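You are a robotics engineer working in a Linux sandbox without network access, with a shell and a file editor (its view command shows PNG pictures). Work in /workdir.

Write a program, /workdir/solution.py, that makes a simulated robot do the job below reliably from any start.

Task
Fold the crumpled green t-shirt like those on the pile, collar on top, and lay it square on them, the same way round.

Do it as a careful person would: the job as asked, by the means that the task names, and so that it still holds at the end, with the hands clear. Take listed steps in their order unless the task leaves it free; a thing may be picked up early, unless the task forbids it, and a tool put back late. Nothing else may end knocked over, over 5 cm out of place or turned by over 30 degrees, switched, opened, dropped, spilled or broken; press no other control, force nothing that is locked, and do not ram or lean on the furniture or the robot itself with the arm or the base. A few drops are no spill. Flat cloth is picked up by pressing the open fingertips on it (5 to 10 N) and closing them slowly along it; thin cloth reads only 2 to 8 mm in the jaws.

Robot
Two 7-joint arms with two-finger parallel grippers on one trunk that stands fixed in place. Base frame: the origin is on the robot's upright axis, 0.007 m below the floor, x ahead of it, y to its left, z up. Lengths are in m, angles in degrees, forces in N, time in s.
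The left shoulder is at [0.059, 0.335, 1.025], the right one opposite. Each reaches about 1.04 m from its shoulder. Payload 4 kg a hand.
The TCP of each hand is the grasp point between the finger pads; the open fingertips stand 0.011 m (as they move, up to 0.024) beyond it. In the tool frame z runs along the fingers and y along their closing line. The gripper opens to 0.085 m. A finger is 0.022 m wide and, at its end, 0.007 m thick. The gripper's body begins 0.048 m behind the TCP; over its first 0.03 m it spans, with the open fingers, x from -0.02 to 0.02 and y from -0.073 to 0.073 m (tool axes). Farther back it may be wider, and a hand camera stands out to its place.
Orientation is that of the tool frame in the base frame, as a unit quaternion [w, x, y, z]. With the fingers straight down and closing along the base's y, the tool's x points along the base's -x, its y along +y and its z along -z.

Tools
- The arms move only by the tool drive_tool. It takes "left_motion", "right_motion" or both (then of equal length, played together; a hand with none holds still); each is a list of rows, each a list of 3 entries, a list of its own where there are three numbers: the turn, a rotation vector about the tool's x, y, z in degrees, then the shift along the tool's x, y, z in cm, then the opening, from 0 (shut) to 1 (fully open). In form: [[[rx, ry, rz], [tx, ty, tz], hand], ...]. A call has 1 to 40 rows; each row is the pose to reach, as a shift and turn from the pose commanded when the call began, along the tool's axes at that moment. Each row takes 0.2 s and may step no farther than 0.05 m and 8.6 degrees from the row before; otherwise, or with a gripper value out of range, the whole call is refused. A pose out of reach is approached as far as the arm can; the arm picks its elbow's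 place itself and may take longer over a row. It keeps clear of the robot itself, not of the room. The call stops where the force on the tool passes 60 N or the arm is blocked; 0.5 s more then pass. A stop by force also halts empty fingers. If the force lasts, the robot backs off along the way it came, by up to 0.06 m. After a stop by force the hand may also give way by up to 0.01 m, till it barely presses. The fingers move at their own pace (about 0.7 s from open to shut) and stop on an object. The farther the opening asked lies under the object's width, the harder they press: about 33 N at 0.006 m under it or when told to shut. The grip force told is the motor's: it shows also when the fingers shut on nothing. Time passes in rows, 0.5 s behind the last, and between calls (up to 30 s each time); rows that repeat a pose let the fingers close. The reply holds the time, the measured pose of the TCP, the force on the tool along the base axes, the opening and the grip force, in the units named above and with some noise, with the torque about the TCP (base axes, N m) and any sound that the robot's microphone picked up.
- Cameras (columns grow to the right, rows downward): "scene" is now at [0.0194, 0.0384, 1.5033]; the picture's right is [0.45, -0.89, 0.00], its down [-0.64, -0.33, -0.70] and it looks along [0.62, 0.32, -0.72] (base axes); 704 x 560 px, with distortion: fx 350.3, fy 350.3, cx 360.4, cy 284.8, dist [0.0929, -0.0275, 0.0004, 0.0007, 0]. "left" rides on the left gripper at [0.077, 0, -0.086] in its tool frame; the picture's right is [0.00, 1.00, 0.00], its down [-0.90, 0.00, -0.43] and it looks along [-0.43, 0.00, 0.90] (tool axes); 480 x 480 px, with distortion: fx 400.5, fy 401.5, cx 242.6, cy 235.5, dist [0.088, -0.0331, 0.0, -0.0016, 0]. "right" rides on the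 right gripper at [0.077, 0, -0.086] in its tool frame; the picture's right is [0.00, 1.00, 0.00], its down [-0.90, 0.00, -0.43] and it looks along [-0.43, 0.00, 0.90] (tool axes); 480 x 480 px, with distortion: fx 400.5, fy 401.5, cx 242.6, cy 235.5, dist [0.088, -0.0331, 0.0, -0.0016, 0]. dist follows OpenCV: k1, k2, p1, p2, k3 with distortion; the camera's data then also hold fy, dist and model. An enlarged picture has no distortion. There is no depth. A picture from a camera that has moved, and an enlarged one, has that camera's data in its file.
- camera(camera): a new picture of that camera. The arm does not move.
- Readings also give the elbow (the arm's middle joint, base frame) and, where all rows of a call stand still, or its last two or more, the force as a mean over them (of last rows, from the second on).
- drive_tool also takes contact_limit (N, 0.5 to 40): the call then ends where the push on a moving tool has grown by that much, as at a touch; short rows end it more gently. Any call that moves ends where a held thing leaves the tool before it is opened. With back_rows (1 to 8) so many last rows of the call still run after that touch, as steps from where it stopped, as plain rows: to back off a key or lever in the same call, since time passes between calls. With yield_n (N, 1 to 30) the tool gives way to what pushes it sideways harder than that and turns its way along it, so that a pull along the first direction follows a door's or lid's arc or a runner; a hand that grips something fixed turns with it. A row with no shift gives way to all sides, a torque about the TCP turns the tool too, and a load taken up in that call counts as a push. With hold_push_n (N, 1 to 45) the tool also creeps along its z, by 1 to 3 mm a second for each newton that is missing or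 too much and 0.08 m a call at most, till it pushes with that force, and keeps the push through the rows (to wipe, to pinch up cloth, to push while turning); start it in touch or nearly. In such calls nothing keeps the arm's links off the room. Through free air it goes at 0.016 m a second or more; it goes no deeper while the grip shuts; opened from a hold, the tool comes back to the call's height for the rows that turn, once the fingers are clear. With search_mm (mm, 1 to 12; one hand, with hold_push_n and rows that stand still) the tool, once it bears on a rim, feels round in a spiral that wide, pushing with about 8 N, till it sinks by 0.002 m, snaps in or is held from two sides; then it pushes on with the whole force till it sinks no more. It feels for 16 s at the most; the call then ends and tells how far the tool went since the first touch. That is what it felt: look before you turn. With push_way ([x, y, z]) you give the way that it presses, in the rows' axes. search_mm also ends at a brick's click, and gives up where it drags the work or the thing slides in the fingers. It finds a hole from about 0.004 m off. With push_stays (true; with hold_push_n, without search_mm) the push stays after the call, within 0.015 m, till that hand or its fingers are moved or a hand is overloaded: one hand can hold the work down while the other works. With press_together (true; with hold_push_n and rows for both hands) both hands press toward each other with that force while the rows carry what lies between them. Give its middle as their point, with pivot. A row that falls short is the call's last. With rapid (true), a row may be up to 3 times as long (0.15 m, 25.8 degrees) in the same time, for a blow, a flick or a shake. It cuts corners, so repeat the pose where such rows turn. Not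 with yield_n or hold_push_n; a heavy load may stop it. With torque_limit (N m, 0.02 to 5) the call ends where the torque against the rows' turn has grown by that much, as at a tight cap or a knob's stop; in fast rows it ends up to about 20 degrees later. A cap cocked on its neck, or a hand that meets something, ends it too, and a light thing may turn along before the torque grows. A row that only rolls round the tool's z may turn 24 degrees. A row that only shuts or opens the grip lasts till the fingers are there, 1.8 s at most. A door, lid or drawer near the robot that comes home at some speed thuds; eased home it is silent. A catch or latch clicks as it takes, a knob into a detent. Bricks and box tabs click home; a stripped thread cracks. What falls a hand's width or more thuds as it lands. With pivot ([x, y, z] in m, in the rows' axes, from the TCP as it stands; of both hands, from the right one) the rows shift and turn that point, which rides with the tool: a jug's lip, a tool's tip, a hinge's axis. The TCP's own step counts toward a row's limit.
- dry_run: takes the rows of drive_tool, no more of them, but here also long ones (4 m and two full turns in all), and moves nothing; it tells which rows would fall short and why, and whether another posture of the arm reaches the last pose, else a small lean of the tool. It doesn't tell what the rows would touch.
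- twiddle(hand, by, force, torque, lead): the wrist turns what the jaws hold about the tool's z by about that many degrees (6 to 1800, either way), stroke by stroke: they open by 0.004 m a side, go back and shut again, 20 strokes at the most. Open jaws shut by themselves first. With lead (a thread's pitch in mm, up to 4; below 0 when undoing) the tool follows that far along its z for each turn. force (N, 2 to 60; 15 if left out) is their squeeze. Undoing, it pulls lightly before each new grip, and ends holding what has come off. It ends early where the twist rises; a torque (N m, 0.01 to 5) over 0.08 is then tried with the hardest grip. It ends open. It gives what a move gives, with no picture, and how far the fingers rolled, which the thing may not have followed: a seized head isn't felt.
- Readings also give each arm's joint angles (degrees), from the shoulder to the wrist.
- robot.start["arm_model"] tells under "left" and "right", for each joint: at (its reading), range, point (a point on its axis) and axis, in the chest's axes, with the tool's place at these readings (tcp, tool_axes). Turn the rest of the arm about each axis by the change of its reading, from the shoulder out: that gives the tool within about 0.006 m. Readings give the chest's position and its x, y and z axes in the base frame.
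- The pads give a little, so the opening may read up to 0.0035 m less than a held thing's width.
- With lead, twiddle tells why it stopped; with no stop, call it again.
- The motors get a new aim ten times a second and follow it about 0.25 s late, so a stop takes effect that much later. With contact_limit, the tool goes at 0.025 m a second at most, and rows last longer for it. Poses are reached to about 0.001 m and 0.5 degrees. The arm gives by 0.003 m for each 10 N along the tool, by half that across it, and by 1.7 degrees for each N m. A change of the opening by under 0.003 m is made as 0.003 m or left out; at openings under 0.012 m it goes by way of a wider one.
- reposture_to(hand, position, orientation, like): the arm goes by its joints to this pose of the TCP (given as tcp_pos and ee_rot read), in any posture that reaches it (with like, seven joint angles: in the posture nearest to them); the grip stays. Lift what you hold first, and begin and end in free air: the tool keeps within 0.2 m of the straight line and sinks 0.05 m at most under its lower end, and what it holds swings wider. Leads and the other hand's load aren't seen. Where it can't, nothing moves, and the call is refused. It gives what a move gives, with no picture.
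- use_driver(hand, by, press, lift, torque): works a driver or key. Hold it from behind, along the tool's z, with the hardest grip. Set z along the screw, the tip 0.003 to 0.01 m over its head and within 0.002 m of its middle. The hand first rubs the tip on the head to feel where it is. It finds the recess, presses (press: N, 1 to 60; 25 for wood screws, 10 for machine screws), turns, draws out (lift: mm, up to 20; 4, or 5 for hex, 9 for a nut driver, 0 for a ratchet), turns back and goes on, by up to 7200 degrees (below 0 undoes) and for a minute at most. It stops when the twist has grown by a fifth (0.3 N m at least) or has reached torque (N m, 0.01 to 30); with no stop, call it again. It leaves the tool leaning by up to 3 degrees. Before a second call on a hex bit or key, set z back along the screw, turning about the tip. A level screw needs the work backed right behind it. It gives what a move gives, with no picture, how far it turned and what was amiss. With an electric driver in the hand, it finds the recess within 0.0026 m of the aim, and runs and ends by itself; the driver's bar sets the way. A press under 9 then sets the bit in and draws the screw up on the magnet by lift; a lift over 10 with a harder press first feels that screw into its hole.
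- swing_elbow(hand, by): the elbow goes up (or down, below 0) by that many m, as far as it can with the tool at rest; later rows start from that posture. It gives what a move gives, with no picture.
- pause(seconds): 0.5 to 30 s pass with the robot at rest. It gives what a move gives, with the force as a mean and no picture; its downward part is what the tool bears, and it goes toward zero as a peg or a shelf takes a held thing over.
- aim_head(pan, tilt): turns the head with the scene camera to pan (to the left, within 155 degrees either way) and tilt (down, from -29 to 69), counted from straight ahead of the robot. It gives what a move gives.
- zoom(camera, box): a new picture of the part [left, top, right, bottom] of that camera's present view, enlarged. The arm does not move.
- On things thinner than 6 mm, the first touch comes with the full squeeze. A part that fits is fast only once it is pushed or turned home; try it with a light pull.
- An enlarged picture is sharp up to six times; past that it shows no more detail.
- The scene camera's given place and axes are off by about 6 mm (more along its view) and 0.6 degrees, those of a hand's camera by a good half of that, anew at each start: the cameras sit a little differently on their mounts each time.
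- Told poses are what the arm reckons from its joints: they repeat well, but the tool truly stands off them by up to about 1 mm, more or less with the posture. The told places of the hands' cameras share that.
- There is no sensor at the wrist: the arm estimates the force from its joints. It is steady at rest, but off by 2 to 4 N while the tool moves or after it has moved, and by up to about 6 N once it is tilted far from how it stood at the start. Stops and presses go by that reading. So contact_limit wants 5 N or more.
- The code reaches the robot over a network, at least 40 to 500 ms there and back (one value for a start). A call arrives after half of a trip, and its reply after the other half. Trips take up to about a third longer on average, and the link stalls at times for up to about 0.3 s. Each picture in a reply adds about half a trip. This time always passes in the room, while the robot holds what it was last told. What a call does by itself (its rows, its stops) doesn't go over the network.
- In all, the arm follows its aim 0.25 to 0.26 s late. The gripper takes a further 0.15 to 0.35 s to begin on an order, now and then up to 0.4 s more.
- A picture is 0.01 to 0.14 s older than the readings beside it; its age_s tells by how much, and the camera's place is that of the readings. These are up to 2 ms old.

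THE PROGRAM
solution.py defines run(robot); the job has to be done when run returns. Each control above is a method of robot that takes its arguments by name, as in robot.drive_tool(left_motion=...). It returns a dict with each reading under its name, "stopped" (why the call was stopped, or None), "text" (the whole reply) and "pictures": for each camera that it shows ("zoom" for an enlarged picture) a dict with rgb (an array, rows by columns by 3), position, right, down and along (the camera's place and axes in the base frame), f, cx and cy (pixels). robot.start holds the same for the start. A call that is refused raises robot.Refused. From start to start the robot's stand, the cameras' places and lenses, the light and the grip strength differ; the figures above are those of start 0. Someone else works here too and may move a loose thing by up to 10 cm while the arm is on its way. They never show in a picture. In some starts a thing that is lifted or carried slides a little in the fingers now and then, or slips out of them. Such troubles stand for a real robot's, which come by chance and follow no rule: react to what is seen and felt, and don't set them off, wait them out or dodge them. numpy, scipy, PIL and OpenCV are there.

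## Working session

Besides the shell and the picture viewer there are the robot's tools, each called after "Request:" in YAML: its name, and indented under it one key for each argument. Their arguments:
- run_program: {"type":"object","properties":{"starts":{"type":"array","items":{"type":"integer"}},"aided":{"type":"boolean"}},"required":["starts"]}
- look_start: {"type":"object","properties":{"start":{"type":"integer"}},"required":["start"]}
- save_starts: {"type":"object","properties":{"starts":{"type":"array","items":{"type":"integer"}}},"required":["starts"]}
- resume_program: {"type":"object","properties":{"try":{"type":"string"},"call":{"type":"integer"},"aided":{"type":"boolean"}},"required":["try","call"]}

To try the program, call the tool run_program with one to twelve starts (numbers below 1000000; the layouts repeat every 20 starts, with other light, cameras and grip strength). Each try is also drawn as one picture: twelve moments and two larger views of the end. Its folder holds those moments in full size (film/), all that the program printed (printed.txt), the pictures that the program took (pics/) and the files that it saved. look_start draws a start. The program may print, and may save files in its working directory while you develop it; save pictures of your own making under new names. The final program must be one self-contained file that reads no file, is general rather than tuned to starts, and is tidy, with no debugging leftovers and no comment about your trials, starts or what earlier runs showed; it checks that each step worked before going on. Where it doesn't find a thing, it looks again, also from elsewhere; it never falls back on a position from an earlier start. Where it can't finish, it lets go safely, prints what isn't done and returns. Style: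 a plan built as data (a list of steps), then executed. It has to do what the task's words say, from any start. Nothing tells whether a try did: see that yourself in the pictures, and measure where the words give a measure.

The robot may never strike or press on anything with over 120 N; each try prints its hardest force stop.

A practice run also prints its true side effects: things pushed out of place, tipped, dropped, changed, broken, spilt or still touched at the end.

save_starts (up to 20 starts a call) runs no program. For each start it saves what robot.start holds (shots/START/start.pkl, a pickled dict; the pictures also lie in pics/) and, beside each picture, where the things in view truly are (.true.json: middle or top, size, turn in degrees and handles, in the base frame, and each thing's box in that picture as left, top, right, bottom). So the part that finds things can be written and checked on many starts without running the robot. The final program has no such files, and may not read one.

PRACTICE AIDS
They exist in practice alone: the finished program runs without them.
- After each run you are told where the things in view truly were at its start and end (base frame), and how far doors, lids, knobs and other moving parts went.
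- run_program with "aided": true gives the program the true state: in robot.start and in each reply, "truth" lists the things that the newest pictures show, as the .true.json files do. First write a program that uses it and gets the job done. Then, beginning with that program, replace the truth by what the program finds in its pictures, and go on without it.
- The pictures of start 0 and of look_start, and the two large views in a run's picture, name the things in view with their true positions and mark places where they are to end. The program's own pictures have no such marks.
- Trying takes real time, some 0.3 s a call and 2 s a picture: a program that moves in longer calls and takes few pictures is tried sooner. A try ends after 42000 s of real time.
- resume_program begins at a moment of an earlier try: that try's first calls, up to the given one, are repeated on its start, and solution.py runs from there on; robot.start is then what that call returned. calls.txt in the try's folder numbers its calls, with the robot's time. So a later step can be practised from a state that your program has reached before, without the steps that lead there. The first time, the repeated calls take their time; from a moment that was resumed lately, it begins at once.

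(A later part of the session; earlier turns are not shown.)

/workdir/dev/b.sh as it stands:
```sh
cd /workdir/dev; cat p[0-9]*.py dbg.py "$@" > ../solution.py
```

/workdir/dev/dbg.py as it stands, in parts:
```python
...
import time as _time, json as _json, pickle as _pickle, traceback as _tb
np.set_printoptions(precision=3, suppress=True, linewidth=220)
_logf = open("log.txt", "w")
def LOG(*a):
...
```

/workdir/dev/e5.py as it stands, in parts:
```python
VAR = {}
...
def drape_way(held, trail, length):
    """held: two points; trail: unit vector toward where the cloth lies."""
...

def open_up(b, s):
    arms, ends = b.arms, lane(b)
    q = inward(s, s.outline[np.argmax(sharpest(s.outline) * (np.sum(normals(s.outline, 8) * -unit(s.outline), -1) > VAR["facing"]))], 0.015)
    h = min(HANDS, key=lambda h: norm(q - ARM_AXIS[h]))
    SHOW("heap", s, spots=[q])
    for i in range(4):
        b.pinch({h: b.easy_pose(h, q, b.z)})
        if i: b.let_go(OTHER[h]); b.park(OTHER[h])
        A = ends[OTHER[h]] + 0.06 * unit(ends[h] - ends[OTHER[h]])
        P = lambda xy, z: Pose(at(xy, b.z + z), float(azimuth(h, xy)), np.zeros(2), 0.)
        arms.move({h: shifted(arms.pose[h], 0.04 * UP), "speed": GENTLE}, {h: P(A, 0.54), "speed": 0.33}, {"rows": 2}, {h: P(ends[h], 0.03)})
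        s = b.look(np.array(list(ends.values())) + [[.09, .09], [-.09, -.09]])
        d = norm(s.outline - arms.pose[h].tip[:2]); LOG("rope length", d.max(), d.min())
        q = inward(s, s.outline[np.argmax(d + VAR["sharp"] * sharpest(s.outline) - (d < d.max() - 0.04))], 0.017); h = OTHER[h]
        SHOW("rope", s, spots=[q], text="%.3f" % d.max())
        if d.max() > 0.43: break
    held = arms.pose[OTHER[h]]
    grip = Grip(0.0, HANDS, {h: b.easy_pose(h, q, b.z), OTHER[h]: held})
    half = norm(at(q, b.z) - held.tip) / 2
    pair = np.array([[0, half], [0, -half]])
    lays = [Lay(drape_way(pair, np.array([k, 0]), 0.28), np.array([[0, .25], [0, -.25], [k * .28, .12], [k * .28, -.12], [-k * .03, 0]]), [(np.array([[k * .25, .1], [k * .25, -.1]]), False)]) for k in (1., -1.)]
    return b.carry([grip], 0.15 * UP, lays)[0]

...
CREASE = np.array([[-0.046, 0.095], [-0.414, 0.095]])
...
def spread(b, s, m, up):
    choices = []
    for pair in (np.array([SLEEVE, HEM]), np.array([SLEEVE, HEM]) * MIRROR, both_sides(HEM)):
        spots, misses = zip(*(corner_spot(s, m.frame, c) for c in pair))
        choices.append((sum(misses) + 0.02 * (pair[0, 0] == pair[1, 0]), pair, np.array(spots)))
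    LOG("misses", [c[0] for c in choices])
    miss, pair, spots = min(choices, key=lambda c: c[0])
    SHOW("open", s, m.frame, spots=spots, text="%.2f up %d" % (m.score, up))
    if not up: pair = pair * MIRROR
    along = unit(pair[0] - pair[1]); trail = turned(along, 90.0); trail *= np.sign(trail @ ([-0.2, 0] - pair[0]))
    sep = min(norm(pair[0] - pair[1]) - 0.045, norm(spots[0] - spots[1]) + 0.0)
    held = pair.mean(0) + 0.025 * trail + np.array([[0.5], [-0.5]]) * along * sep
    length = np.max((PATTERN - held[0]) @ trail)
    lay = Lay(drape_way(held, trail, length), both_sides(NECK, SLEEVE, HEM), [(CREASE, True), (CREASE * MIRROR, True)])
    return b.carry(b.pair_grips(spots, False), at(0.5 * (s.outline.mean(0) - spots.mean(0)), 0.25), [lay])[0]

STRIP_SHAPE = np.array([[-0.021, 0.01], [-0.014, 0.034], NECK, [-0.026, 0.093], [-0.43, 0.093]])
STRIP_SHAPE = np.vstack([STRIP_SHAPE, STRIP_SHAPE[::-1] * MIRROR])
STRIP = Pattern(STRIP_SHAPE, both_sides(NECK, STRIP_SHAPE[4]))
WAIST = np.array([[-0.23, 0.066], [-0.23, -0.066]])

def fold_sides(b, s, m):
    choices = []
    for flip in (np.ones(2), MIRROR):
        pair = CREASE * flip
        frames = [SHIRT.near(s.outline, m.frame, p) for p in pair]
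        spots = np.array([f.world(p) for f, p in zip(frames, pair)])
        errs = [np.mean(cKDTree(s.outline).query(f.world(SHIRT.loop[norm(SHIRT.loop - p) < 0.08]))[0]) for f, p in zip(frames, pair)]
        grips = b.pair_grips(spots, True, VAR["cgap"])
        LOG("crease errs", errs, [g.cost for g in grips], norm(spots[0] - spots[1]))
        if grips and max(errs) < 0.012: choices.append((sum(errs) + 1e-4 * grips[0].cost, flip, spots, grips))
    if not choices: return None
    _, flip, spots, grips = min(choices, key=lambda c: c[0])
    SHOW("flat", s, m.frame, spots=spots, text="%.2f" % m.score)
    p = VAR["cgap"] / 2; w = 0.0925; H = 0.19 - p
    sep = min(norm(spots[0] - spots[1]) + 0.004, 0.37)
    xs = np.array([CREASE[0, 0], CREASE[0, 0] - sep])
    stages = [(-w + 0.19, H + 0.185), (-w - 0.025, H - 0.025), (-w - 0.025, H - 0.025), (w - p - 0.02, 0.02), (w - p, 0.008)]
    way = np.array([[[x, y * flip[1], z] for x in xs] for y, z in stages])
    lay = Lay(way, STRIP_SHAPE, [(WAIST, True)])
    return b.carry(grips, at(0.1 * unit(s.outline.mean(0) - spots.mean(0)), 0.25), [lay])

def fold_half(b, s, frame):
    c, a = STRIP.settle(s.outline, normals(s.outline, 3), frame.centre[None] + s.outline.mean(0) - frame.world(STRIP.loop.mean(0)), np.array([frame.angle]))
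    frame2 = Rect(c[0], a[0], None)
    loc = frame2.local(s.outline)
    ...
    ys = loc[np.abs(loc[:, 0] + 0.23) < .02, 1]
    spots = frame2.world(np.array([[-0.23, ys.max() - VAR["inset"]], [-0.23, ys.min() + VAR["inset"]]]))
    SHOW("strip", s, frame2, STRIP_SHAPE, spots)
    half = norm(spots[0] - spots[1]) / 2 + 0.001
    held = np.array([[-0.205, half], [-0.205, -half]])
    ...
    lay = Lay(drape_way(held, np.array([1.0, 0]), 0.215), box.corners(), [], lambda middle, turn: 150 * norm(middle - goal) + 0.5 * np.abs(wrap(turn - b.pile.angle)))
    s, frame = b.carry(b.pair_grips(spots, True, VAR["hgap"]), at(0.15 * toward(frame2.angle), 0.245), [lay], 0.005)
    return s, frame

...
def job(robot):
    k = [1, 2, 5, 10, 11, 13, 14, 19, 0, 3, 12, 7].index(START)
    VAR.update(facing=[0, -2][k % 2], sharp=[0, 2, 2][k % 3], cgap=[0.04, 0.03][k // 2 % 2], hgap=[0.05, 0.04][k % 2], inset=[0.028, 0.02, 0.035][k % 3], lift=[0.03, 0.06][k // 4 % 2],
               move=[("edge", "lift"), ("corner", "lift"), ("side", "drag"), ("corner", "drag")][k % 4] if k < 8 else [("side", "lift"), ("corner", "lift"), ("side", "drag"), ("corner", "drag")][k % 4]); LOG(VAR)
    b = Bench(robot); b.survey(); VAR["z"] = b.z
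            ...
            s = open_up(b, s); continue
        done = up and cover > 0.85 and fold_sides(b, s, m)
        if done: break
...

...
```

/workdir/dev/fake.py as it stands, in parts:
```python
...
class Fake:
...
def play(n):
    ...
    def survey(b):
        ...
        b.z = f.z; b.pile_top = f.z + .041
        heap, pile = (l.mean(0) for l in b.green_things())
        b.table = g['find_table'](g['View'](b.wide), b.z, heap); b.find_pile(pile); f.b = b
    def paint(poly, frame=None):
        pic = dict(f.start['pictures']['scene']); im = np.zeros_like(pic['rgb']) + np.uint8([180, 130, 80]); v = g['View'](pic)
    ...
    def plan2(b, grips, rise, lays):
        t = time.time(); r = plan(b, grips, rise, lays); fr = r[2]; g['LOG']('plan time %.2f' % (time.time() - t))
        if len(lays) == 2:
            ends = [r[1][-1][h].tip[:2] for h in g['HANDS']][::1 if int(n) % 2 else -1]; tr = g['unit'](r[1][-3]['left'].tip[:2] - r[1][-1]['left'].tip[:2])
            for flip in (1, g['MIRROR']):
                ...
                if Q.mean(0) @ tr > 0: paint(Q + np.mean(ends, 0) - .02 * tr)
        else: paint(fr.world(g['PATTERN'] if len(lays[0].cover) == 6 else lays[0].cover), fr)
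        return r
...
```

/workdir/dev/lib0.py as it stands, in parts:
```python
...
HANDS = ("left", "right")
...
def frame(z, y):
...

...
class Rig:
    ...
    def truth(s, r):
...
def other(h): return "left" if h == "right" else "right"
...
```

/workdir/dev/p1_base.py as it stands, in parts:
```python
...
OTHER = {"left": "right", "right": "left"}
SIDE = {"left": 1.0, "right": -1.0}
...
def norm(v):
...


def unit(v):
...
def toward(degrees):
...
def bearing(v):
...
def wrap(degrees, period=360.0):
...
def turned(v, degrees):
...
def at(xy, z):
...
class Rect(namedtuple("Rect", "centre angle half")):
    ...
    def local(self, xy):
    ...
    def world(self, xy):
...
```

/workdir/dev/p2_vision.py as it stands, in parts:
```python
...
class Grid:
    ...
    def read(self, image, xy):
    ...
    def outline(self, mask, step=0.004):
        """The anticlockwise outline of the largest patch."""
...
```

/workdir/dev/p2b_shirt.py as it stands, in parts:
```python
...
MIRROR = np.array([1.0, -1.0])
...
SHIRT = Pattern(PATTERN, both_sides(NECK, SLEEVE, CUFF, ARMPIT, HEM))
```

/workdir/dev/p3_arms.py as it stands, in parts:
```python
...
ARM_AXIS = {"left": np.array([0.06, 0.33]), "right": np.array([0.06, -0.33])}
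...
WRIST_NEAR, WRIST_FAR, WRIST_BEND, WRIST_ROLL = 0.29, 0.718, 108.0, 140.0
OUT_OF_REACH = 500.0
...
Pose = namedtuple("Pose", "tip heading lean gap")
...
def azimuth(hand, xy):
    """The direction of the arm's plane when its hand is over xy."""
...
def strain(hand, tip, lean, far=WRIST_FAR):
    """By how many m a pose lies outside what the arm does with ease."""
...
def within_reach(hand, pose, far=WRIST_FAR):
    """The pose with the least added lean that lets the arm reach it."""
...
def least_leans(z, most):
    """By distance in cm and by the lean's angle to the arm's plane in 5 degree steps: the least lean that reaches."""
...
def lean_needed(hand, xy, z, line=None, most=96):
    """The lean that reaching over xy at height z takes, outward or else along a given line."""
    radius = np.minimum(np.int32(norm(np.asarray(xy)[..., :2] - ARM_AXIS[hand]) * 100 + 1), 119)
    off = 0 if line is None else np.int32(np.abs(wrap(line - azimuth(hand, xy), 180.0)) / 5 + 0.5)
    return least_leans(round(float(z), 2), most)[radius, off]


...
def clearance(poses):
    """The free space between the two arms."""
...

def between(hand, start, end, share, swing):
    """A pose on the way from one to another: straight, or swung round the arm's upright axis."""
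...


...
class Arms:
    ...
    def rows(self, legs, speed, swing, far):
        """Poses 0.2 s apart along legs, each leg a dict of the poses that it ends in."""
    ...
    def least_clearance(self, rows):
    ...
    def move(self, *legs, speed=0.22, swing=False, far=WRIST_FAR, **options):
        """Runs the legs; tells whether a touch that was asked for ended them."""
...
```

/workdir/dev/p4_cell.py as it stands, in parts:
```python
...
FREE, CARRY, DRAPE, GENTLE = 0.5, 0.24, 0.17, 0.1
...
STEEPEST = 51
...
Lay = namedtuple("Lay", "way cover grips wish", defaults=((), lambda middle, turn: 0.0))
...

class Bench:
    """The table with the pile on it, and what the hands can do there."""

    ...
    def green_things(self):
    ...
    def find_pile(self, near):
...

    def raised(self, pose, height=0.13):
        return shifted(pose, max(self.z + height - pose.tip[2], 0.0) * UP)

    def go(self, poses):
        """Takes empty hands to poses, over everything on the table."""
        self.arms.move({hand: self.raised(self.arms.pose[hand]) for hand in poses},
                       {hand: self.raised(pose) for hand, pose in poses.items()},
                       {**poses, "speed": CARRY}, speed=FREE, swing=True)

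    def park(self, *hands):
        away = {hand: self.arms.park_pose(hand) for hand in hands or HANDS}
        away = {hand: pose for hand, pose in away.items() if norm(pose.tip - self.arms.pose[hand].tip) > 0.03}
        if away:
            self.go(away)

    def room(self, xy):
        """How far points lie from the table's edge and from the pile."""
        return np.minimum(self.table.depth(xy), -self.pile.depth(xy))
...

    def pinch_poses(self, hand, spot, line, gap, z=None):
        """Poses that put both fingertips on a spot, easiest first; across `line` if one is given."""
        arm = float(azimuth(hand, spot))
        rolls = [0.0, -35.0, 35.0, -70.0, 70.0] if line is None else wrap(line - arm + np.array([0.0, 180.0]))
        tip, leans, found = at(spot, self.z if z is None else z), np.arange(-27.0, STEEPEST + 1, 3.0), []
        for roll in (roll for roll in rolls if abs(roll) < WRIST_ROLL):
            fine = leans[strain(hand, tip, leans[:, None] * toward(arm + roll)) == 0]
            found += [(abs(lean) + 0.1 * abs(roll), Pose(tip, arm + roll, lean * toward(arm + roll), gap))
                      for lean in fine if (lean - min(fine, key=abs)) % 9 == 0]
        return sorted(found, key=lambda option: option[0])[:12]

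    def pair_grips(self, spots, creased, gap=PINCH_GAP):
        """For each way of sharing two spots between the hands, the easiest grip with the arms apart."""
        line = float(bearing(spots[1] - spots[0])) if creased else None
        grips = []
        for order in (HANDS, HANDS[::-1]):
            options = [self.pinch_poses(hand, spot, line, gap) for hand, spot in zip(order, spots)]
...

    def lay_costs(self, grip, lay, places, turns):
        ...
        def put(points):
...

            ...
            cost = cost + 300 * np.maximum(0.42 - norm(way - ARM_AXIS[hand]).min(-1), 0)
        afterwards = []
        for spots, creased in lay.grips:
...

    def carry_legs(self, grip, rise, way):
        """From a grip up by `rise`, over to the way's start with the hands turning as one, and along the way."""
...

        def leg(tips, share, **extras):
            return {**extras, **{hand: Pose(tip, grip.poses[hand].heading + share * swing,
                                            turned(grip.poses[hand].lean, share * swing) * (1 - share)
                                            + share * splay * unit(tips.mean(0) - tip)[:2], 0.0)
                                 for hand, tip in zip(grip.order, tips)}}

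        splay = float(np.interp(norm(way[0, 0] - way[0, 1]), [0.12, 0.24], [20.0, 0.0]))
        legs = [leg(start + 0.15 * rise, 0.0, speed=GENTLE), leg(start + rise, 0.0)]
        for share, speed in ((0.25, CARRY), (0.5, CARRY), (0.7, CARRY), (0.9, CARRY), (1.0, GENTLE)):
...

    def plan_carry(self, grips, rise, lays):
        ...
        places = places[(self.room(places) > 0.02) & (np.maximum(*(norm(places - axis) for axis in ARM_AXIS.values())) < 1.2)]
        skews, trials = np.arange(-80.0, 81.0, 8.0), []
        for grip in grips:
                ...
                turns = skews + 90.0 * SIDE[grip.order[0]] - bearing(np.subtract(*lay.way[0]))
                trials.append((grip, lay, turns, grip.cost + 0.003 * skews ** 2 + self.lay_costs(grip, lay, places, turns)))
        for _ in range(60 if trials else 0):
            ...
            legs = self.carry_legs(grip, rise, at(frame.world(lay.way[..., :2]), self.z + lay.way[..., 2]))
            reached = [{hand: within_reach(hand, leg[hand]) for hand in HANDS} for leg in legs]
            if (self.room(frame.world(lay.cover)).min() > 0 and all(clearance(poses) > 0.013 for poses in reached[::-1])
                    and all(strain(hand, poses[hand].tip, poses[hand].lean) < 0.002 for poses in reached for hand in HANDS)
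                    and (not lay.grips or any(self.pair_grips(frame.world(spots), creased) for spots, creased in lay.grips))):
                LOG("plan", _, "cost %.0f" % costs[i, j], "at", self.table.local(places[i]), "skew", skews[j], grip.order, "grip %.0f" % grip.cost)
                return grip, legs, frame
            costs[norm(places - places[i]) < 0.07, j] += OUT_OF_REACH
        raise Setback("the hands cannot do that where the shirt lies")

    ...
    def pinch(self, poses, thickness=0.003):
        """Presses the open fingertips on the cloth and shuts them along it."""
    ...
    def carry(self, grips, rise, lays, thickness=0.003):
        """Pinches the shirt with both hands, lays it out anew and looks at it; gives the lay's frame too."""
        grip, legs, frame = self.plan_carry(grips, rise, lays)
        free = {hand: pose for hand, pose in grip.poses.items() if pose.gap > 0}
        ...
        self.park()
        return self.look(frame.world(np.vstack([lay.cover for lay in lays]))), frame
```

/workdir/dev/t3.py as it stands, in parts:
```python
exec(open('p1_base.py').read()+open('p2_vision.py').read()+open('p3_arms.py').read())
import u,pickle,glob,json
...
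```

```bash
cd /workdir/dev; grep -n "class Tab" -A12 lib0.py; python - <<'E'
s=open('fake.py').read()
s=s.replace("""        heap, pile = (l.mean(0) for l in b.green_things())
        b.table = g['find_table'](g['View'](b.wide), b.z, heap); b.find_pile(pile); f.b = b
""","""        b.wide = f.start['pictures']['scene']; f.b = b
        heap = np.array(f.truth[0]['centre'][:2]); top = max((t for t in f.truth[1:] if 'shirt' in t['name']), key=lambda t: (t.get('centre') or t.get('middle') or t.get('top'))[2])
        pc = np.array((top.get('centre') or top.get('middle') or top.get('top'))[:2]); a = float(g['bearing'](pc - heap)) + 92.76
        T = f.T = g['Rect'](heap, a, None)
        b.table = g['Rect'](T.world([0.0975, 0.024]), a, np.array([.3125, .631])); b.pile = g['Rect'](pc, a + 1.5, np.array([.111, .092]))
        paint(heap + .1 * g['toward'](np.arange(0., 360, 72)))
""")
s=s.replace("""g['LOG']('plan time %.2f' % (time.time() - t))""","""g['LOG']('plan time %.2f' % (time.time() - t), 'L', *[f.T.local(r[1][i]['left'].tip) for i in (0, 7, -1)], 'R', *[f.T.local(r[1][i]['right'].tip) for i in (0, 7, -1)])""")
open('fake.py','w').write(s)
s=open('p4_cell.py').read()
s=s.replace("""            costs[norm(places - places[i]) < 0.07, j] += OUT_OF_REACH
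""","""            if _ < 2: LOG("rejected cost %.0f" % costs[i, j], skews[j], "room %.3f" % self.room(frame.world(lay.cover)).min(), np.array([clearance(p) for p in reached]), max(strain(hand, poses[hand].tip, poses[hand].lean) for poses in reached for hand in HANDS))
            costs[norm(places - places[i]) < 0.07, j] += OUT_OF_REACH
""")
s=s.replace(""" "at", self.table.local(places[i]),""","")
open('p4_cell.py','w').write(s)
s=open('dbg.py').read()
s=s.replace("np.set_printoptions(precision=3, suppress=True, linewidth=220)","np.set_printoptions(precision=3, suppress=True, linewidth=220, **({'legacy': '1.25'} if np.__version__ >= '2' else {}))")
open('dbg.py','w').write(s)
E
sh b.sh e5.py; python fake.py 1 2 5 10 11 13 14 19 0 3 12 7; for n in 1 2 19 0 3 7; do echo == $n; grep '^plan\|^rej' /tmp/fake_start$n/log.txt | cut -c1-190; done
```

```text
90:class Tab:
91-    def __init__(s, t):
92-        c = np.array(t['centre']); k = np.array(t['corners'])
93-        d = k[0] - k[2]; s.ang = np.arctan2(d[1], d[0]) - np.arctan2(.205, .09) + np.radians(0.5)
94-        s.R = Rot.from_euler("z", s.ang); s.o = np.array([c[0], c[1], t['neck'][2] - .005])
95-    def __call__(s, u, v, z=0.): return s.o + s.R.apply([u, v, z])
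96-    def inv(s, p): return s.R.inv().apply(np.asarray(p) - s.o)
ValueError('max() iterable argument is empty')
1 clock 0
ValueError('max() iterable argument is empty')
2 clock 0
ValueError('max() iterable argument is empty')
5 clock 0
Setback('the hands cannot do that where the shirt lies')
10 clock 75
ValueError('max() iterable argument is empty')
11 clock 0
13 clock 128
14 clock 126
ValueError('max() iterable argument is empty')
19 clock 0
ValueError('max() iterable argument is empty')
0 clock 0
ValueError('max() iterable argument is empty')
3 clock 0
ValueError('max() iterable argument is empty')
12 clock 0
ValueError('max() iterable argument is empty')
7 clock 0
== 1
== 2
== 19
== 0
== 3
== 7
```

```bash
cd /workdir/dev; python - <<'E'
import re
s=open('fake.py').read()
a=s.index("        heap = np.array(f.truth[0]"); b=s.index("        b.table = g['Rect'](T.world")
s=s[:a]+"""        heap = np.array(f.truth[0]['centre'][:2]); k = np.array(f.truth[0]['corners']); a = float(g['bearing'](k[0] - k[2])) - 65.8
        T = f.T = g['Rect'](heap, a, None); pc = T.world([-.018, -.373])
"""+s[b:]
open('fake.py','w').write(s)
E
python fake.py 1 2 5 10 11 13 14 19 0 3 12 7; for n in 1 2 19 0 3 7; do echo == $n; grep '^plan\|^rej' /tmp/fake_start$n/log.txt | cut -c1-190; done
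```

```text
1 clock 127
2 clock 128
5 clock 123
Setback('the hands cannot do that where the shirt lies')
10 clock 75
Setback('the hands cannot do that where the shirt lies')
11 clock 74
13 clock 128
14 clock 123
Setback('the hands cannot do that where the shirt lies')
19 clock 75
Setback('the hands cannot do that where the shirt lies')
0 clock 33
Setback('the hands cannot do that where the shirt lies')
3 clock 78
Setback('the hands cannot do that where the shirt lies')
12 clock 33
Setback('the hands cannot do that where the shirt lies')
7 clock 77
== 1
plan 0 cost 25 skew 0.0 ('left', 'right') grip 0
plan time 0.15 L [-0.062  0.427] [-0.224  0.489] [0.076 0.501] R [-0.082 -0.015] [-0.206  0.046] [0.094 0.059]
plan 0 cost 161 skew 40.0 ('left', 'right') grip 15
plan time 0.08 L [-0.175  0.154] [-0.28  0.14] [0.067 0.457] R [0.11  0.057] [-0.095 -0.064] [0.253 0.253]
plan 0 cost 32 skew 0.0 ('left', 'right') grip 19
plan time 0.11 L [-0.168  0.25 ] [-0.173  0.389] [-0.148  0.39 ] R [0.15  0.057] [-0.157  0.019] [-0.132  0.02 ]
plan 0 cost 88 skew 0.0 ('left', 'right') grip 43
plan time 0.08 L [-0.136  0.228] [0.092 0.159] [-0.143  0.15 ] R [0.001 0.234] [0.098 0.02 ] [-0.137  0.01 ]
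== 2
plan 0 cost 17 skew 0.0 ('left', 'right') grip 0
plan time 0.14 L [-0.075  0.408] [-0.221  0.544] [0.079 0.552] R [-0.063 -0.035] [-0.209  0.1  ] [0.091 0.108]
plan 0 cost 149 skew 16.0 ('right', 'left') grip 12
plan time 0.09 L [0.093 0.554] [-0.255  0.344] [0.193 0.486] R [-0.183  0.437] [-0.172  0.082] [0.277 0.224]
plan 0 cost 22 skew 0.0 ('right', 'left') grip 15
plan time 0.12 L [-0.027  0.495] [-0.17   0.364] [-0.145  0.365] R [-0.021  0.124] [-0.16  -0.006] [-0.135 -0.005]
plan 0 cost 126 skew -8.0 ('left', 'right') grip 69
plan time 0.09 L [0.008 0.16 ] [0.127 0.205] [-0.106  0.231] R [-0.143  0.156] [0.11  0.053] [-0.124  0.079]
== 19
plan 0 cost 52 skew 0.0 ('left', 'right') grip 0
plan time 0.16 L [-0.073  0.425] [-0.173  0.299] [0.127 0.276] R [-0.068 -0.018] [-0.206 -0.144] [ 0.093 -0.166]
plan 0 cost 220 skew -8.0 ('left', 'right') grip 23
plan time 0.08 L [-0.16 -0.04] [-0.195  0.215] [0.264 0.114] R [ 0.107 -0.169] [-0.254 -0.054] [ 0.206 -0.154]
plan 0 cost 52 skew 8.0 ('left', 'right') grip 16
plan time 0.11 L [-0.04   0.187] [-0.197  0.263] [-0.177  0.265] R [-0.015 -0.183] [-0.173 -0.106] [-0.153 -0.105]
rejected cost 103 8.0 room 0.073 [ 0.035 -0.     0.028  0.04   0.051  0.067  0.074  0.074  0.037  0.037] 7.803943313267059e-05
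rejected cost 104 0.0 room 0.072 [ 0.035 -0.     0.03   0.04   0.051  0.069  0.075  0.075  0.037  0.037] 0.0
== 0
plan 0 cost 53 skew -16.0 ('left', 'right') grip 0
plan time 0.12 L [0.029 0.418] [0.101 0.472] [0.234 0.203] R [-0.068 -0.013] [-0.297  0.276] [-0.164  0.007]
== 3
plan 0 cost 65 skew -16.0 ('left', 'right') grip 0
plan time 0.12 L [0.02 0.46] [0.12  0.393] [0.239 0.117] R [-0.063  0.026] [-0.287  0.218] [-0.169 -0.057]
rejected cost 168 -32.0 room 0.018 [ 0.16   0.16   0.183  0.178  0.101  0.022 -0.01  -0.01   0.148  0.142] 0.00013739159449444038
rejected cost 173 -32.0 room 0.018 [ 0.16   0.16   0.184  0.163  0.075 -0.013 -0.05  -0.05   0.147  0.155] 4.893609385903108e-05
plan 7 cost 185 skew -8.0 ('left', 'right') grip 6
plan time 0.16 L [-0.176  0.228] [0.034 0.479] [0.278 0.076] R [-0.165 -0.071] [-0.202  0.336] [ 0.042 -0.066]
plan 0 cost 134 skew 24.0 ('left', 'right') grip 28
plan time 0.12 L [0.121 0.347] [-0.029  0.256] [-0.007  0.245] R [-0.13   0.073] [-0.196 -0.074] [-0.173 -0.085]
rejected cost 130 -64.0 room 0.055 [ 0.037 -0.041 -0.026 -0.016 -0.004  0.011  0.018  0.018  0.012  0.007] 0.0
rejected cost 131 -56.0 room 0.053 [ 0.037 -0.041 -0.023 -0.011  0.006  0.025  0.034  0.034  0.017  0.013] 0.0
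== 7
plan 0 cost 60 skew -24.0 ('left', 'right') grip 0
plan time 0.14 L [-0.025  0.524] [0.105 0.572] [0.235 0.301] R [-0.067  0.083] [-0.295  0.379] [-0.165  0.109]
rejected cost 153 -32.0 room 0.028 [ 0.16   0.16   0.185  0.191  0.111  0.028 -0.008 -0.008  0.148  0.142] 9.22372453848741e-06
rejected cost 157 -40.0 room 0.033 [0.16  0.16  0.186 0.191 0.103 0.028 0.004 0.004 0.129 0.123] 8.699002555945246e-05
plan 7 cost 171 skew -8.0 ('left', 'right') grip 0
plan time 0.20 L [-0.184  0.392] [-0.025  0.673] [0.288 0.322] R [-0.162  0.096] [-0.231  0.49 ] [0.082 0.138]
plan 0 cost 101 skew 24.0 ('left', 'right') grip 26
plan time 0.13 L [0.085 0.559] [-0.082  0.388] [-0.063  0.383] R [-0.114  0.245] [-0.186  0.033] [-0.167  0.027]
rejected cost 154 -56.0 room 0.028 [ 0.038 -0.029 -0.017 -0.003  0.007  0.024  0.027  0.027  0.013  0.01 ] 0.0
rejected cost 155 -48.0 room 0.049 [ 0.038 -0.029 -0.009  0.014  0.026  0.031  0.031  0.031  0.018  0.015] 0.0
```

```bash
cd /workdir/dev; python - <<'E'
s=open('p3_arms.py').read()
s=s.replace('''def between(hand,''','''def outward(xy):
    """The direction halfway between those of the two arms."""
    return (azimuth("left", xy) + azimuth("right", xy)) / 2


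def kept_apart(poses):
    """Both poses in reach, with the wrists leaned away from each other as far as the arms need."""
    left, right = (poses[hand].tip[:2] for hand in HANDS)
    across, tried = unit(unit(left - right) + toward(outward((left + right) / 2) + 90)), []
    for splay in np.arange(0.0, 31.0, 6.0):
        tried.append({hand: within_reach(hand, pose._replace(lean=pose.lean - SIDE[hand] * splay * across))
                      for hand, pose in poses.items()})
        if clearance(tried[-1]) > 0.03:
            break
    return max(tried, key=clearance)


def between(hand,''')
s=s.replace('''    off = 0 if line is None else np.int32(np.abs(wrap(line - azimuth(hand, xy), 180.0)) / 5 + 0.5)
    return least_leans(round(float(z), 2), most)[radius, off]''','''    off = 0 if line is None else np.maximum(np.abs(wrap(line - azimuth(hand, xy), 180.0)) - 12, 0)
    return least_leans(round(float(z), 2), most)[radius, np.int32(off / 5 + 0.5)]''')
open('p3_arms.py','w').write(s)
s=open('p4_cell.py').read()
a=s.index("    def pinch_poses"); b=s.index("    def pair_grips")
s=s[:a]+'''    def pinch_poses(self, hand, spot, line, gap, z=None):
        """Poses that put both fingertips on a spot, easiest first; across `line` if one is given."""
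        arm = float(azimuth(hand, spot))
        if line is None:
            rolls = [(roll, 0.0) for roll in (0.0, -35.0, 35.0, -70.0, 70.0)]
        else:
            rolls = [(wrap(line - arm + back + askew), askew) for back in (0, 180) for askew in (0, -12, 12, -24, 24)]
        tip, leans, found = at(spot, self.z if z is None else z), np.arange(-27.0, STEEPEST + 1, 3.0), []
        for roll, askew in rolls:
            fine = leans[(strain(hand, tip, leans[:, None] * toward(arm + roll)) == 0) & (abs(roll) < WRIST_ROLL)]
            least = min(fine, key=abs, default=0.0)
            found += [(abs(lean) + 0.1 * abs(roll) + 1.3 * abs(askew), Pose(tip, arm + roll, lean * toward(arm + roll), gap))
                      for lean in fine[(fine - least) % 9 == 0]]
        return sorted(found, key=lambda option: option[0])[:14]

'''+s[b:]
a=s.index("        afterwards = []"); b=s.index("    def carry_legs")
s=s[:a]+'''        for choices in lay.grips:
            cost = cost + np.min([self.grip_costs(put(spots), creased) for spots, creased in choices], 0)
        return cost + skew_cost(put(lay.way[0])) + skew_cost(put(lay.way[-1])) + lay.wish(cover.mean(2), turns)

    def grip_costs(self, pairs, creased):
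        """Roughly how awkward pairs of spots are to pinch."""
        first, second = pairs[..., 0, :], pairs[..., 1, :]
        line = bearing(first - second)
        left = np.where(wrap(line - outward(pairs.mean(-2)))[..., None] > 0, first, second)
        return skew_cost(pairs) + sum(lean_needed(hand, spot + 0.02 * unit(spot - ARM_AXIS[hand]), self.z, line if creased else None, STEEPEST)
                                      for hand, spot in zip(HANDS, (left, first + second - left)))

'''+s[b:]
s=s.replace('''class Bench:''','''def skew_cost(pairs):
    """How awkward it is for the arms that one hand stands behind the other."""
    skew = wrap(bearing(pairs[..., 0, :] - pairs[..., 1, :]) - outward(pairs.mean(-2)) - 90, 180.0)
    return 0.002 * skew ** 2 + 0.5 * np.maximum(np.abs(skew) - 55, 0)


class Bench:''')
a=s.index("        def leg(tips, share"); b=s.index("        legs = [leg(start + 0.15")
s=s[:a]+'''        def leg(tips, share, **extras):
            poses = {hand: Pose(tip, grip.poses[hand].heading + share * swing,
                                (1 - share) * turned(grip.poses[hand].lean, share * swing), 0.0)
                     for hand, tip in zip(grip.order, tips)}
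            return {**kept_apart(poses), **extras}

'''+s[b:]
s=s.replace("np.arange(-80.0, 81.0, 8.0), []","np.arange(-80.0, 105.0, 8.0), []").replace("grip.cost + 0.003 * skews ** 2 + self","grip.cost + self")
s=s.replace('''            reached = [{hand: within_reach(hand, leg[hand]) for hand in HANDS} for leg in legs]
''','').replace("in reached","in legs")
s=s.replace('''(not lay.grips or any(self.pair_grips(frame.world(spots), creased) for spots, creased in lay.grips))''','''all(any(self.pair_grips(frame.world(spots), creased) for spots, creased in choices) for choices in lay.grips)''')
s=s.replace("return grip, legs, frame","return grip, legs, frame, lay").replace("grip, legs, frame = self.plan","grip, legs, frame, lay = self.plan").replace("frame.world(np.vstack([lay.cover for lay in lays]))","frame.world(lay.cover)")
s=s.replace("costs[norm(places - places[i]) < 0.07, j] += OUT_OF_REACH","costs[norm(places - places[i]) < 0.07, j] += OUT_OF_REACH\n            costs[:, max(j - 1, 0):j + 2] += 4")
open('p4_cell.py','w').write(s)
s=open('e5.py').read()
s=s.replace("[(np.array([[k * .25, .1], [k * .25, -.1]]), False)]","[[(np.array([[k * .24, e * .03], [0, e * half]]), False)] for e in (1, -1)]")
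s=s.replace("[(WAIST, True)])","[[(WAIST, True)]])")
a=s.index("    lay = Lay(drape_way(held, trail, length)"); b=s.index("STRIP_SHAPE = np.array")
s=s[:a]+'''    lays = []
    for shown, cost in ((length, 0), (0.37, 25), (0.3, 60)):
        way = drape_way(held, trail, shown)
        if shown < length:
            way = np.vstack([[at(held + trail * (2 * shown - length - 0.03), length + 0.03), at(held + trail * shown, shown)], way[1:]])
        cover = SHIRT.loop[(SHIRT.loop - held[0]) @ trail < shown + 0.01]
        cover = cv2.approxPolyDP(cv2.convexHull(np.float32(cover)), 0.008, True)[:, 0]
        lays.append(Lay(way, cover, [[(CREASE * f, True) for f in (1, MIRROR) if np.max((CREASE * f - held[0]) @ trail) < shown - 0.02]], lambda *_, cost=cost: cost))
    return b.carry(b.pair_grips(spots, False), at(0.5 * (s.outline.mean(0) - spots.mean(0)), 0.25), [l for l in lays if l.grips[0]])[0]

'''+s[b:]
s=s.replace("done = up and cover > 0.85 and","done = up and m.score > 0.9 and")
open('e5.py','w').write(s)
s=open('fake.py').read()
s=s.replace("if len(lays) == 2:","if len(lays[0].grips) == 2:").replace("""paint(fr.world(g['PATTERN'] if len(lays[0].cover) == 6 else lays[0].cover), fr)""","""paint(fr.world(np.array([p for p in g['SHIRT'].loop if cv2.pointPolygonTest(r[3].cover, tuple(p), True) > -.01]) if r[3].cover.dtype == np.float32 else r[3].cover), fr)""")
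s=s.replace("[::1 if int(n) % 2 else -1]","[::1 if (int(n) + int(os.environ.get('FLIP', 0))) % 2 else -1]")
open('fake.py','w').write(s)
E
sh b.sh e5.py; for F in 0 1; do FLIP=$F python fake.py 1 2 5 10 11 13 14 19 0 3 12 7 | tr '\n' ' '; echo; for n in 1 2 5 10 11 13 14 19 0 3 12 7; do echo -n "$n: "; grep '^plan' /tmp/fake_start$n/log.txt | awk '$2=="time"{printf "%ss | ",$3;next}{printf "%s c%s sk%s g%s ",$2,$4,$6,$NF}'; echo; done; done
```

```text
1 clock 130 2 clock 127 Setback('the hands cannot do that where the shirt lies') 5 clock 75 10 clock 127 11 clock 130 Setback('the hands cannot do that where the shirt lies') 13 clock 75 14 clock 123 19 clock 127 0 clock 133 3 clock 136 12 clock 131 7 clock 134 
1: 0 c64 sk0.0 g0 0.22s | 0 c136 sk-16.0 g18 0.29s | 0 c60 sk-8.0 g15 0.15s | 0 c122 sk0.0 g74 0.09s | 
2: 0 c50 sk0.0 g0 0.21s | 0 c119 sk16.0 g12 0.29s | 0 c57 sk0.0 g15 0.17s | 0 c102 sk-16.0 g47 0.13s | 
5: 0 c64 sk0.0 g0 0.23s | 0 c130 sk-16.0 g12 0.30s | 0 c62 sk8.0 g15 0.18s | 
10: 0 c61 sk0.0 g0 0.24s | 0 c126 sk16.0 g12 0.29s | 0 c59 sk-8.0 g15 0.17s | 0 c159 sk104.0 g62 0.11s | 
11: 0 c50 sk0.0 g0 0.24s | 0 c114 sk-24.0 g10 0.29s | 0 c54 sk-8.0 g15 0.17s | 0 c86 sk0.0 g45 0.13s | 
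13: 0 c57 sk0.0 g0 0.22s | 0 c119 sk-16.0 g12 0.29s | 0 c56 sk8.0 g15 0.16s | 
14: 0 c66 sk0.0 g0 0.22s | 0 c128 sk24.0 g12 0.29s | 0 c62 sk8.0 g15 0.17s | 0 c74 sk-8.0 g48 0.09s | 
19: 0 c98 sk8.0 g0 0.22s | 0 c123 sk8.0 g33 0.50s | 0 c75 sk8.0 g15 0.18s | 0 c204 sk-48.0 g80 0.10s | 
0: 0 c152 sk0.0 g0 0.24s | 0 c187 sk-8.0 g51 0.27s | 0 c115 sk32.0 g11 0.15s | 0 c115 sk24.0 g50 0.09s | 
3: 0 c174 sk8.0 g0 0.19s | 33 c244 sk-8.0 g33 1.59s | 0 c145 sk32.0 g28 0.18s | 0 c151 sk-40.0 g43 0.10s | 
12: 0 c181 sk16.0 g0 0.18s | 0 c193 sk-8.0 g42 0.35s | 0 c139 sk32.0 g18 0.17s | 0 c105 sk32.0 g36 0.08s | 
7: 0 c157 sk8.0 g0 0.22s | 0 c123 sk-32.0 g46 0.47s | 0 c95 sk32.0 g10 0.17s | 0 c122 sk16.0 g50 0.09s | 
1 clock 132 2 clock 128 Setback('the hands cannot do that where the shirt lies') 5 clock 75 10 clock 126 11 clock 127 Setback('the hands cannot do that where the shirt lies') 13 clock 75 14 clock 128 19 clock 126 0 clock 132 Setback('the hands cannot do that where the shirt lies') 3 clock 33 Setback("the arms would be in each other's way") 12 clock 32 7 clock 134 
1: 0 c64 sk0.0 g0 0.22s | 0 c109 sk8.0 g51 0.54s | 0 c59 sk-8.0 g15 0.17s | 0 c122 sk0.0 g74 0.11s | 
2: 0 c50 sk0.0 g0 0.22s | 0 c119 sk-24.0 g10 0.30s | 0 c57 sk-8.0 g15 0.16s | 0 c82 sk0.0 g38 0.15s | 
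5: 0 c64 sk0.0 g0 0.22s | 0 c132 sk16.0 g15 0.27s | 0 c61 sk8.0 g15 0.17s | 
10: 0 c61 sk0.0 g0 0.23s | 0 c129 sk-8.0 g12 0.32s | 0 c58 sk-8.0 g15 0.18s | 0 c94 sk0.0 g48 0.11s | 
11: 0 c50 sk0.0 g0 0.24s | 0 c117 sk16.0 g12 0.29s | 0 c55 sk-8.0 g15 0.18s | 0 c134 sk104.0 g39 0.16s | 
13: 0 c57 sk0.0 g0 0.23s | 0 c120 sk16.0 g10 0.31s | 0 c55 sk8.0 g15 0.18s | 
14: 0 c66 sk0.0 g0 0.25s | 0 c130 sk-16.0 g13 0.35s | 0 c63 sk8.0 g15 0.21s | 0 c164 sk-8.0 g47 0.13s | 
19: 0 c98 sk8.0 g0 0.23s | 0 c146 sk-8.0 g45 0.53s | 0 c74 sk8.0 g15 0.17s | 0 c106 sk8.0 g80 0.10s | 
0: 0 c152 sk0.0 g0 0.23s | 20 c182 sk-8.0 g21 1.22s | 0 c130 sk32.0 g28 0.18s | 0 c155 sk-40.0 g49 0.10s | 
3: 0 c174 sk8.0 g0 0.19s | 
12: 0 c181 sk16.0 g0 0.19s | 0 c133 sk-16.0 g32 0.42s | 
7: 0 c157 sk8.0 g0 0.20s | 0 c175 sk-8.0 g42 0.28s | 0 c97 sk32.0 g11 0.17s | 0 c122 sk16.0 g50 0.10s | 
```

```bash
cd /workdir/dev; python - <<'E'
s=open('p4_cell.py').read()
s=s.replace('''    skew = wrap(bearing(pairs[..., 0, :] - pairs[..., 1, :]) - outward(pairs.mean(-2)) - 90, 180.0)
    return 0.002 * skew ** 2 + 0.5 * np.maximum(np.abs(skew) - 55, 0)''','''    line = pairs[..., 0, :] - pairs[..., 1, :]
    skew = wrap(bearing(line) - outward(pairs.mean(-2)) - 90, 180.0)
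    return (0.002 * skew ** 2 + 0.7 * np.maximum(np.abs(skew) - 55, 0)) * 0.35 / norm(line)''')
a=s.index("    def go(self"); b=s.index("    def park(self")
s=s[:a]+'''    def go(self, poses):
        """Takes empty hands to poses, over everything on the table; one after the other where they would meet."""
        def above(own):
            own = {hand: self.raised(own[hand]) for hand in poses}
            return kept_apart(own) if len(own) == 2 else own

        up, over, down = above(self.arms.pose), above(poses), {**poses, "speed": CARRY}
        ways = [[over]] + [[{hand: over[hand]} for hand in order if hand in over] for order in (HANDS, HANDS[::-1])]
        for way in ways:
            if self.arms.least_clearance(self.arms.rows([up, *way, down], FREE, True, WRIST_FAR)) > 0.008:
                break
        self.arms.move(up, *way, down, speed=FREE, swing=True)

'''+s[b:]
s=s.replace("def raised(self, pose, height=0.13)","def raised(self, pose, height=0.1)")
open('p4_cell.py','w').write(s)
s=open('e5.py').read()
s=s.replace("WAIST = np.array([[-0.23, 0.066], [-0.23, -0.066]])","WAIST = np.array([[-0.23, 0.06], [-0.23, -0.06]])").replace("inset=[0.028, 0.02, 0.035]","inset=[0.024, 0.016, 0.03]")
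open('e5.py','w').write(s)
E
cat > ft.sh <<'E'
for F in 0 1; do FLIP=$F python fake.py "$@" | grep -v clock | tr '\n' ' '; echo; for n in "$@"; do echo -n "$n: "; grep '^plan' /tmp/fake_start$n/log.txt | awk '$2=="time"{printf "| ",$3;next}{printf "%s c%s sk%d g%s ",$2,$4,$6,$NF}'; echo; done; done
E
sh b.sh e5.py; sh ft.sh 1 2 5 10 11 13 14 19 0 3 12 7
```

```text
Setback('the hands cannot do that where the shirt lies') Setback('the hands cannot do that where the shirt lies') Setback('the hands cannot do that where the shirt lies') 
1: 0 c70 sk0 g0 | 0 c136 sk-8 g18 | 4 c107 sk-32 g15 | 0 c112 sk0 g65 | 
2: 0 c55 sk0 g0 | 0 c119 sk16 g12 | 3 c97 sk-32 g15 | 0 c167 sk104 g53 | 
5: 0 c69 sk0 g0 | 0 c130 sk-16 g12 | 2 c103 sk32 g15 | 0 c234 sk-16 g88 | 
10: 0 c66 sk0 g0 | 0 c127 sk16 g12 | 4 c107 sk-32 g15 | 0 c173 sk104 g59 | 
11: 0 c55 sk0 g0 | 0 c115 sk-24 g10 | 6 c103 sk-40 g15 | 0 c115 sk0 g74 | 
13: 0 c62 sk0 g0 | 0 c119 sk-16 g12 | 2 c96 sk32 g15 | 
14: 0 c72 sk0 g0 | 0 c129 sk24 g12 | 4 c110 sk-32 g15 | 0 c180 sk0 g64 | 
19: 0 c99 sk8 g0 | 0 c123 sk8 g33 | 1 c125 sk-24 g15 | 
0: 0 c164 sk0 g0 | 0 c189 sk-8 g51 | 0 c172 sk40 g11 | 0 c109 sk24 g46 | 
3: 0 c183 sk-64 g0 | 0 c154 sk-8 g6 | 0 c188 sk40 g17 | 0 c111 sk24 g41 | 
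12: 0 c190 sk-64 g0 | 
7: 0 c164 sk16 g0 | 0 c133 sk-32 g46 | 0 c150 sk32 g9 | 0 c116 sk16 g45 | 
Setback('the hands cannot do that where the shirt lies') 
1: 0 c70 sk0 g0 | 0 c109 sk8 g51 | 4 c107 sk-32 g15 | 0 c112 sk0 g65 | 
2: 0 c55 sk0 g0 | 0 c119 sk-24 g10 | 2 c95 sk-32 g15 | 0 c95 sk0 g53 | 
5: 0 c69 sk0 g0 | 0 c133 sk16 g15 | 2 c102 sk32 g15 | 0 c133 sk0 g90 | 
10: 0 c66 sk0 g0 | 0 c129 sk-8 g12 | 0 c91 sk-32 g15 | 0 c134 sk0 g89 | 
11: 0 c55 sk0 g0 | 0 c118 sk16 g12 | 4 c100 sk-32 g15 | 0 c182 sk104 g73 | 
13: 0 c62 sk0 g0 | 0 c121 sk16 g10 | 2 c95 sk32 g15 | 
14: 0 c72 sk0 g0 | 0 c130 sk-16 g13 | 3 c104 sk32 g15 | 0 c186 sk-8 g70 | 
19: 0 c99 sk8 g0 | 0 c146 sk-8 g45 | 2 c131 sk-32 g15 | 0 c127 sk0 g98 | 
0: 0 c164 sk0 g0 | 17 c184 sk-8 g21 | 1 c187 sk40 g28 | 0 c174 sk-24 g47 | 
3: 0 c183 sk-64 g0 | 0 c153 sk-16 g57 | 0 c193 sk40 g23 | 0 c111 sk24 g41 | 
12: 0 c190 sk-64 g0 | 0 c172 sk-8 g12 | 0 c194 sk40 g19 | 0 c102 sk32 g33 | 
7: 0 c164 sk16 g0 | 0 c161 sk-8 g27 | 0 c153 sk32 g12 | 0 c116 sk16 g45 | 
```

```bash
cd /workdir/dev; python fake.py 13 19 12; for n in 13 19 12; do echo == $n; grep '^plan\|^rej\|^miss' /tmp/fake_start$n/log.txt | cut -c1-190 | tail -4; done
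```

```text
Setback('the hands cannot do that where the shirt lies')
13 clock 75
Setback('the hands cannot do that where the shirt lies')
19 clock 74
Setback('the hands cannot do that where the shirt lies')
12 clock 34
== 13
rejected cost 86 32.0 room 0.032 [0.166 0.174 0.169 0.165 0.162 0.16  0.158 0.158 0.157 0.157 0.166 0.166] 0.00011267299380968154
rejected cost 90 -32.0 room 0.044 [0.166 0.174 0.17  0.164 0.161 0.158 0.157 0.157 0.156 0.156 0.166 0.166] 0.00011267299380968154
plan 2 cost 96 skew 32.0 ('left', 'right') grip 15
plan time 0.30 L [-0.014  0.466] [-0.177  0.405] [-0.155  0.417] R [-0.031  0.097] [0.003 0.081] [0.025 0.093]
== 19
plan 1 cost 125 skew -24.0 ('left', 'right') grip 15
plan time 0.23 L [0.006 0.179] [-0.02   0.302] [-0.002  0.293] R [-0.078 -0.183] [-0.195 -0.023] [-0.178 -0.033]
rejected cost 212 -24.0 room 0.024 [ 0.053 -0.013  0.053  0.045  0.044  0.039  0.036  0.036  0.046  0.052] 4.0133101885220235e-05
rejected cost 213 -40.0 room 0.037 [ 0.053 -0.013  0.064  0.039  0.037  0.036  0.034  0.034  0.042  0.048] 0.0
== 12
plan 0 cost 190 skew -64.0 ('left', 'right') grip 0
plan time 0.24 L [0.022 0.48 ] [ 0.108 -0.136] [0.236 0.136] R [-0.064  0.046] [-0.293  0.052] [-0.166  0.324]
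misses [0.00400170135423693, 0.18945660159269045, 0.2039467620925876]
```

```bash
cd /workdir/dev; python - <<'E'
s=open('p3_arms.py').read()
a=s.index("def kept_apart"); b=s.index("def between")
s=s[:a]+'''def kept_apart(poses):
    """Both poses in reach, with the wrists leaned away from each other as far as the arms need."""
    poses = {hand: within_reach(hand, pose) for hand, pose in poses.items()}
    for _ in range(7):
        if not -0.08 < clearance(poses) < 0.028:
            break
        poses = max(({**poses, hand: within_reach(hand, pose._replace(lean=pose.lean + step))}
                     for hand, pose in poses.items()
                     for step in 8 * toward(bearing(poses[OTHER[hand]].tip - pose.tip) + np.array([-60, 0, 60]))),
                    key=clearance)
    return poses


'''+s[b:]
open('p3_arms.py','w').write(s)
s=open('e5.py').read()
s=s.replace("[k * .24, e * .03]","[k * .265, e * .08]").replace("inset=[0.024, 0.016, 0.03]","inset=[0.022, 0.016, 0.028]")
s=s.replace("[[-0.23, 0.06], [-0.23, -0.06]]","[[-0.23, 0.065], [-0.23, -0.065]]")
s=s.replace('''    spots = frame2.world(np.array([[-0.23, ys.max() - VAR["inset"]], [-0.23, ys.min() + VAR["inset"]]]))
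''','''    for inset, creased in ((VAR["inset"], True), (0.014, True), (0.014, False)):
        spots = frame2.world(np.array([[-0.23, ys.max() - inset], [-0.23, ys.min() + inset]]))
        grips = b.pair_grips(spots, creased, VAR["hgap"])
        if grips: break
    LOG("waist", inset, creased)
''').replace('''b.carry(b.pair_grips(spots, True, VAR["hgap"]), at(0.15''','''b.carry(grips, at(0.12''')
open('e5.py','w').write(s)
E
sh b.sh e5.py; sh ft.sh 1 2 5 10 11 13 14 19 0 3 12 7; grep -h "plan time" /tmp/fake_start*/log.txt | awk '{print $3}' | sort -n | tail -3
```

```text
Setback('the hands cannot do that where the shirt lies') 
1: 0 c98 sk-8 g0 | 0 c84 sk0 g36 | 2 c99 sk-32 g15 | 0 c109 sk0 g63 | 
2: 0 c84 sk0 g0 | 0 c119 sk16 g12 | 6 c104 sk24 g15 | 0 c136 sk0 g94 | 
5: 0 c98 sk0 g0 | 0 c130 sk-16 g12 | 4 c105 sk32 g15 | 0 c227 sk-16 g82 | 
10: 0 c95 sk0 g0 | 0 c127 sk16 g12 | 4 c104 sk32 g15 | 0 c196 sk104 g84 | 
11: 0 c84 sk0 g0 | 0 c115 sk-24 g10 | 5 c100 sk32 g15 | 0 c218 sk-16 g72 | 
13: 0 c91 sk0 g0 | 0 c119 sk-16 g12 | 7 c105 sk40 g15 | 0 c206 sk-16 g66 | 
14: 0 c99 sk0 g0 | 0 c77 sk0 g30 | 2 c99 sk32 g15 | 0 c93 sk-8 g69 | 
19: 0 c121 sk8 g0 | 0 c123 sk8 g33 | 0 c119 sk24 g15 | 0 c218 sk-24 g89 | 
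0: 0 c176 sk-64 g0 | 0 c140 sk-24 g54 | 0 c168 sk40 g13 | 0 c106 sk24 g44 | 
3: 0 c180 sk-64 g0 | 0 c154 sk-8 g6 | 0 c183 sk40 g17 | 0 c111 sk24 g41 | 
12: 0 c187 sk-64 g0 | 
7: 0 c191 sk8 g0 | 0 c160 sk-40 g46 | 0 c145 sk32 g13 | 0 c113 sk16 g42 | 

1: 0 c98 sk-8 g0 | 0 c80 sk0 g33 | 3 c109 sk32 g14 | 0 c120 sk-16 g63 | 
2: 0 c84 sk0 g0 | 0 c119 sk-24 g10 | 5 c100 sk-32 g15 | 0 c88 sk0 g46 | 
5: 0 c98 sk0 g0 | 0 c133 sk16 g15 | 2 c99 sk32 g15 | 0 c130 sk0 g88 | 
10: 0 c95 sk0 g0 | 0 c129 sk-8 g12 | 3 c99 sk-40 g15 | 0 c96 sk0 g51 | 
11: 0 c84 sk0 g0 | 0 c118 sk16 g12 | 2 c93 sk-32 g15 | 0 c182 sk104 g73 | 
13: 0 c91 sk0 g0 | 0 c121 sk16 g10 | 3 c96 sk-32 g15 | 0 c208 sk104 g88 | 
14: 0 c99 sk0 g0 | 0 c77 sk0 g30 | 3 c110 sk-32 g15 | 0 c82 sk0 g62 | 
19: 0 c121 sk8 g0 | 0 c149 sk-8 g48 | 0 c119 sk32 g15 | 0 c113 sk0 g87 | 
0: 0 c176 sk-64 g0 | 0 c144 sk-8 g6 | 0 c166 sk40 g11 | 0 c106 sk24 g44 | 
3: 0 c180 sk-64 g0 | 0 c153 sk-16 g57 | 0 c188 sk40 g23 | 0 c111 sk24 g41 | 
12: 0 c187 sk-64 g0 | 0 c172 sk-8 g12 | 0 c189 sk40 g19 | 0 c102 sk32 g33 | 
7: 0 c191 sk8 g0 | 0 c177 sk-8 g42 | 0 c144 sk32 g12 | 0 c113 sk16 g42 | 
0.52
0.55
0.55
```

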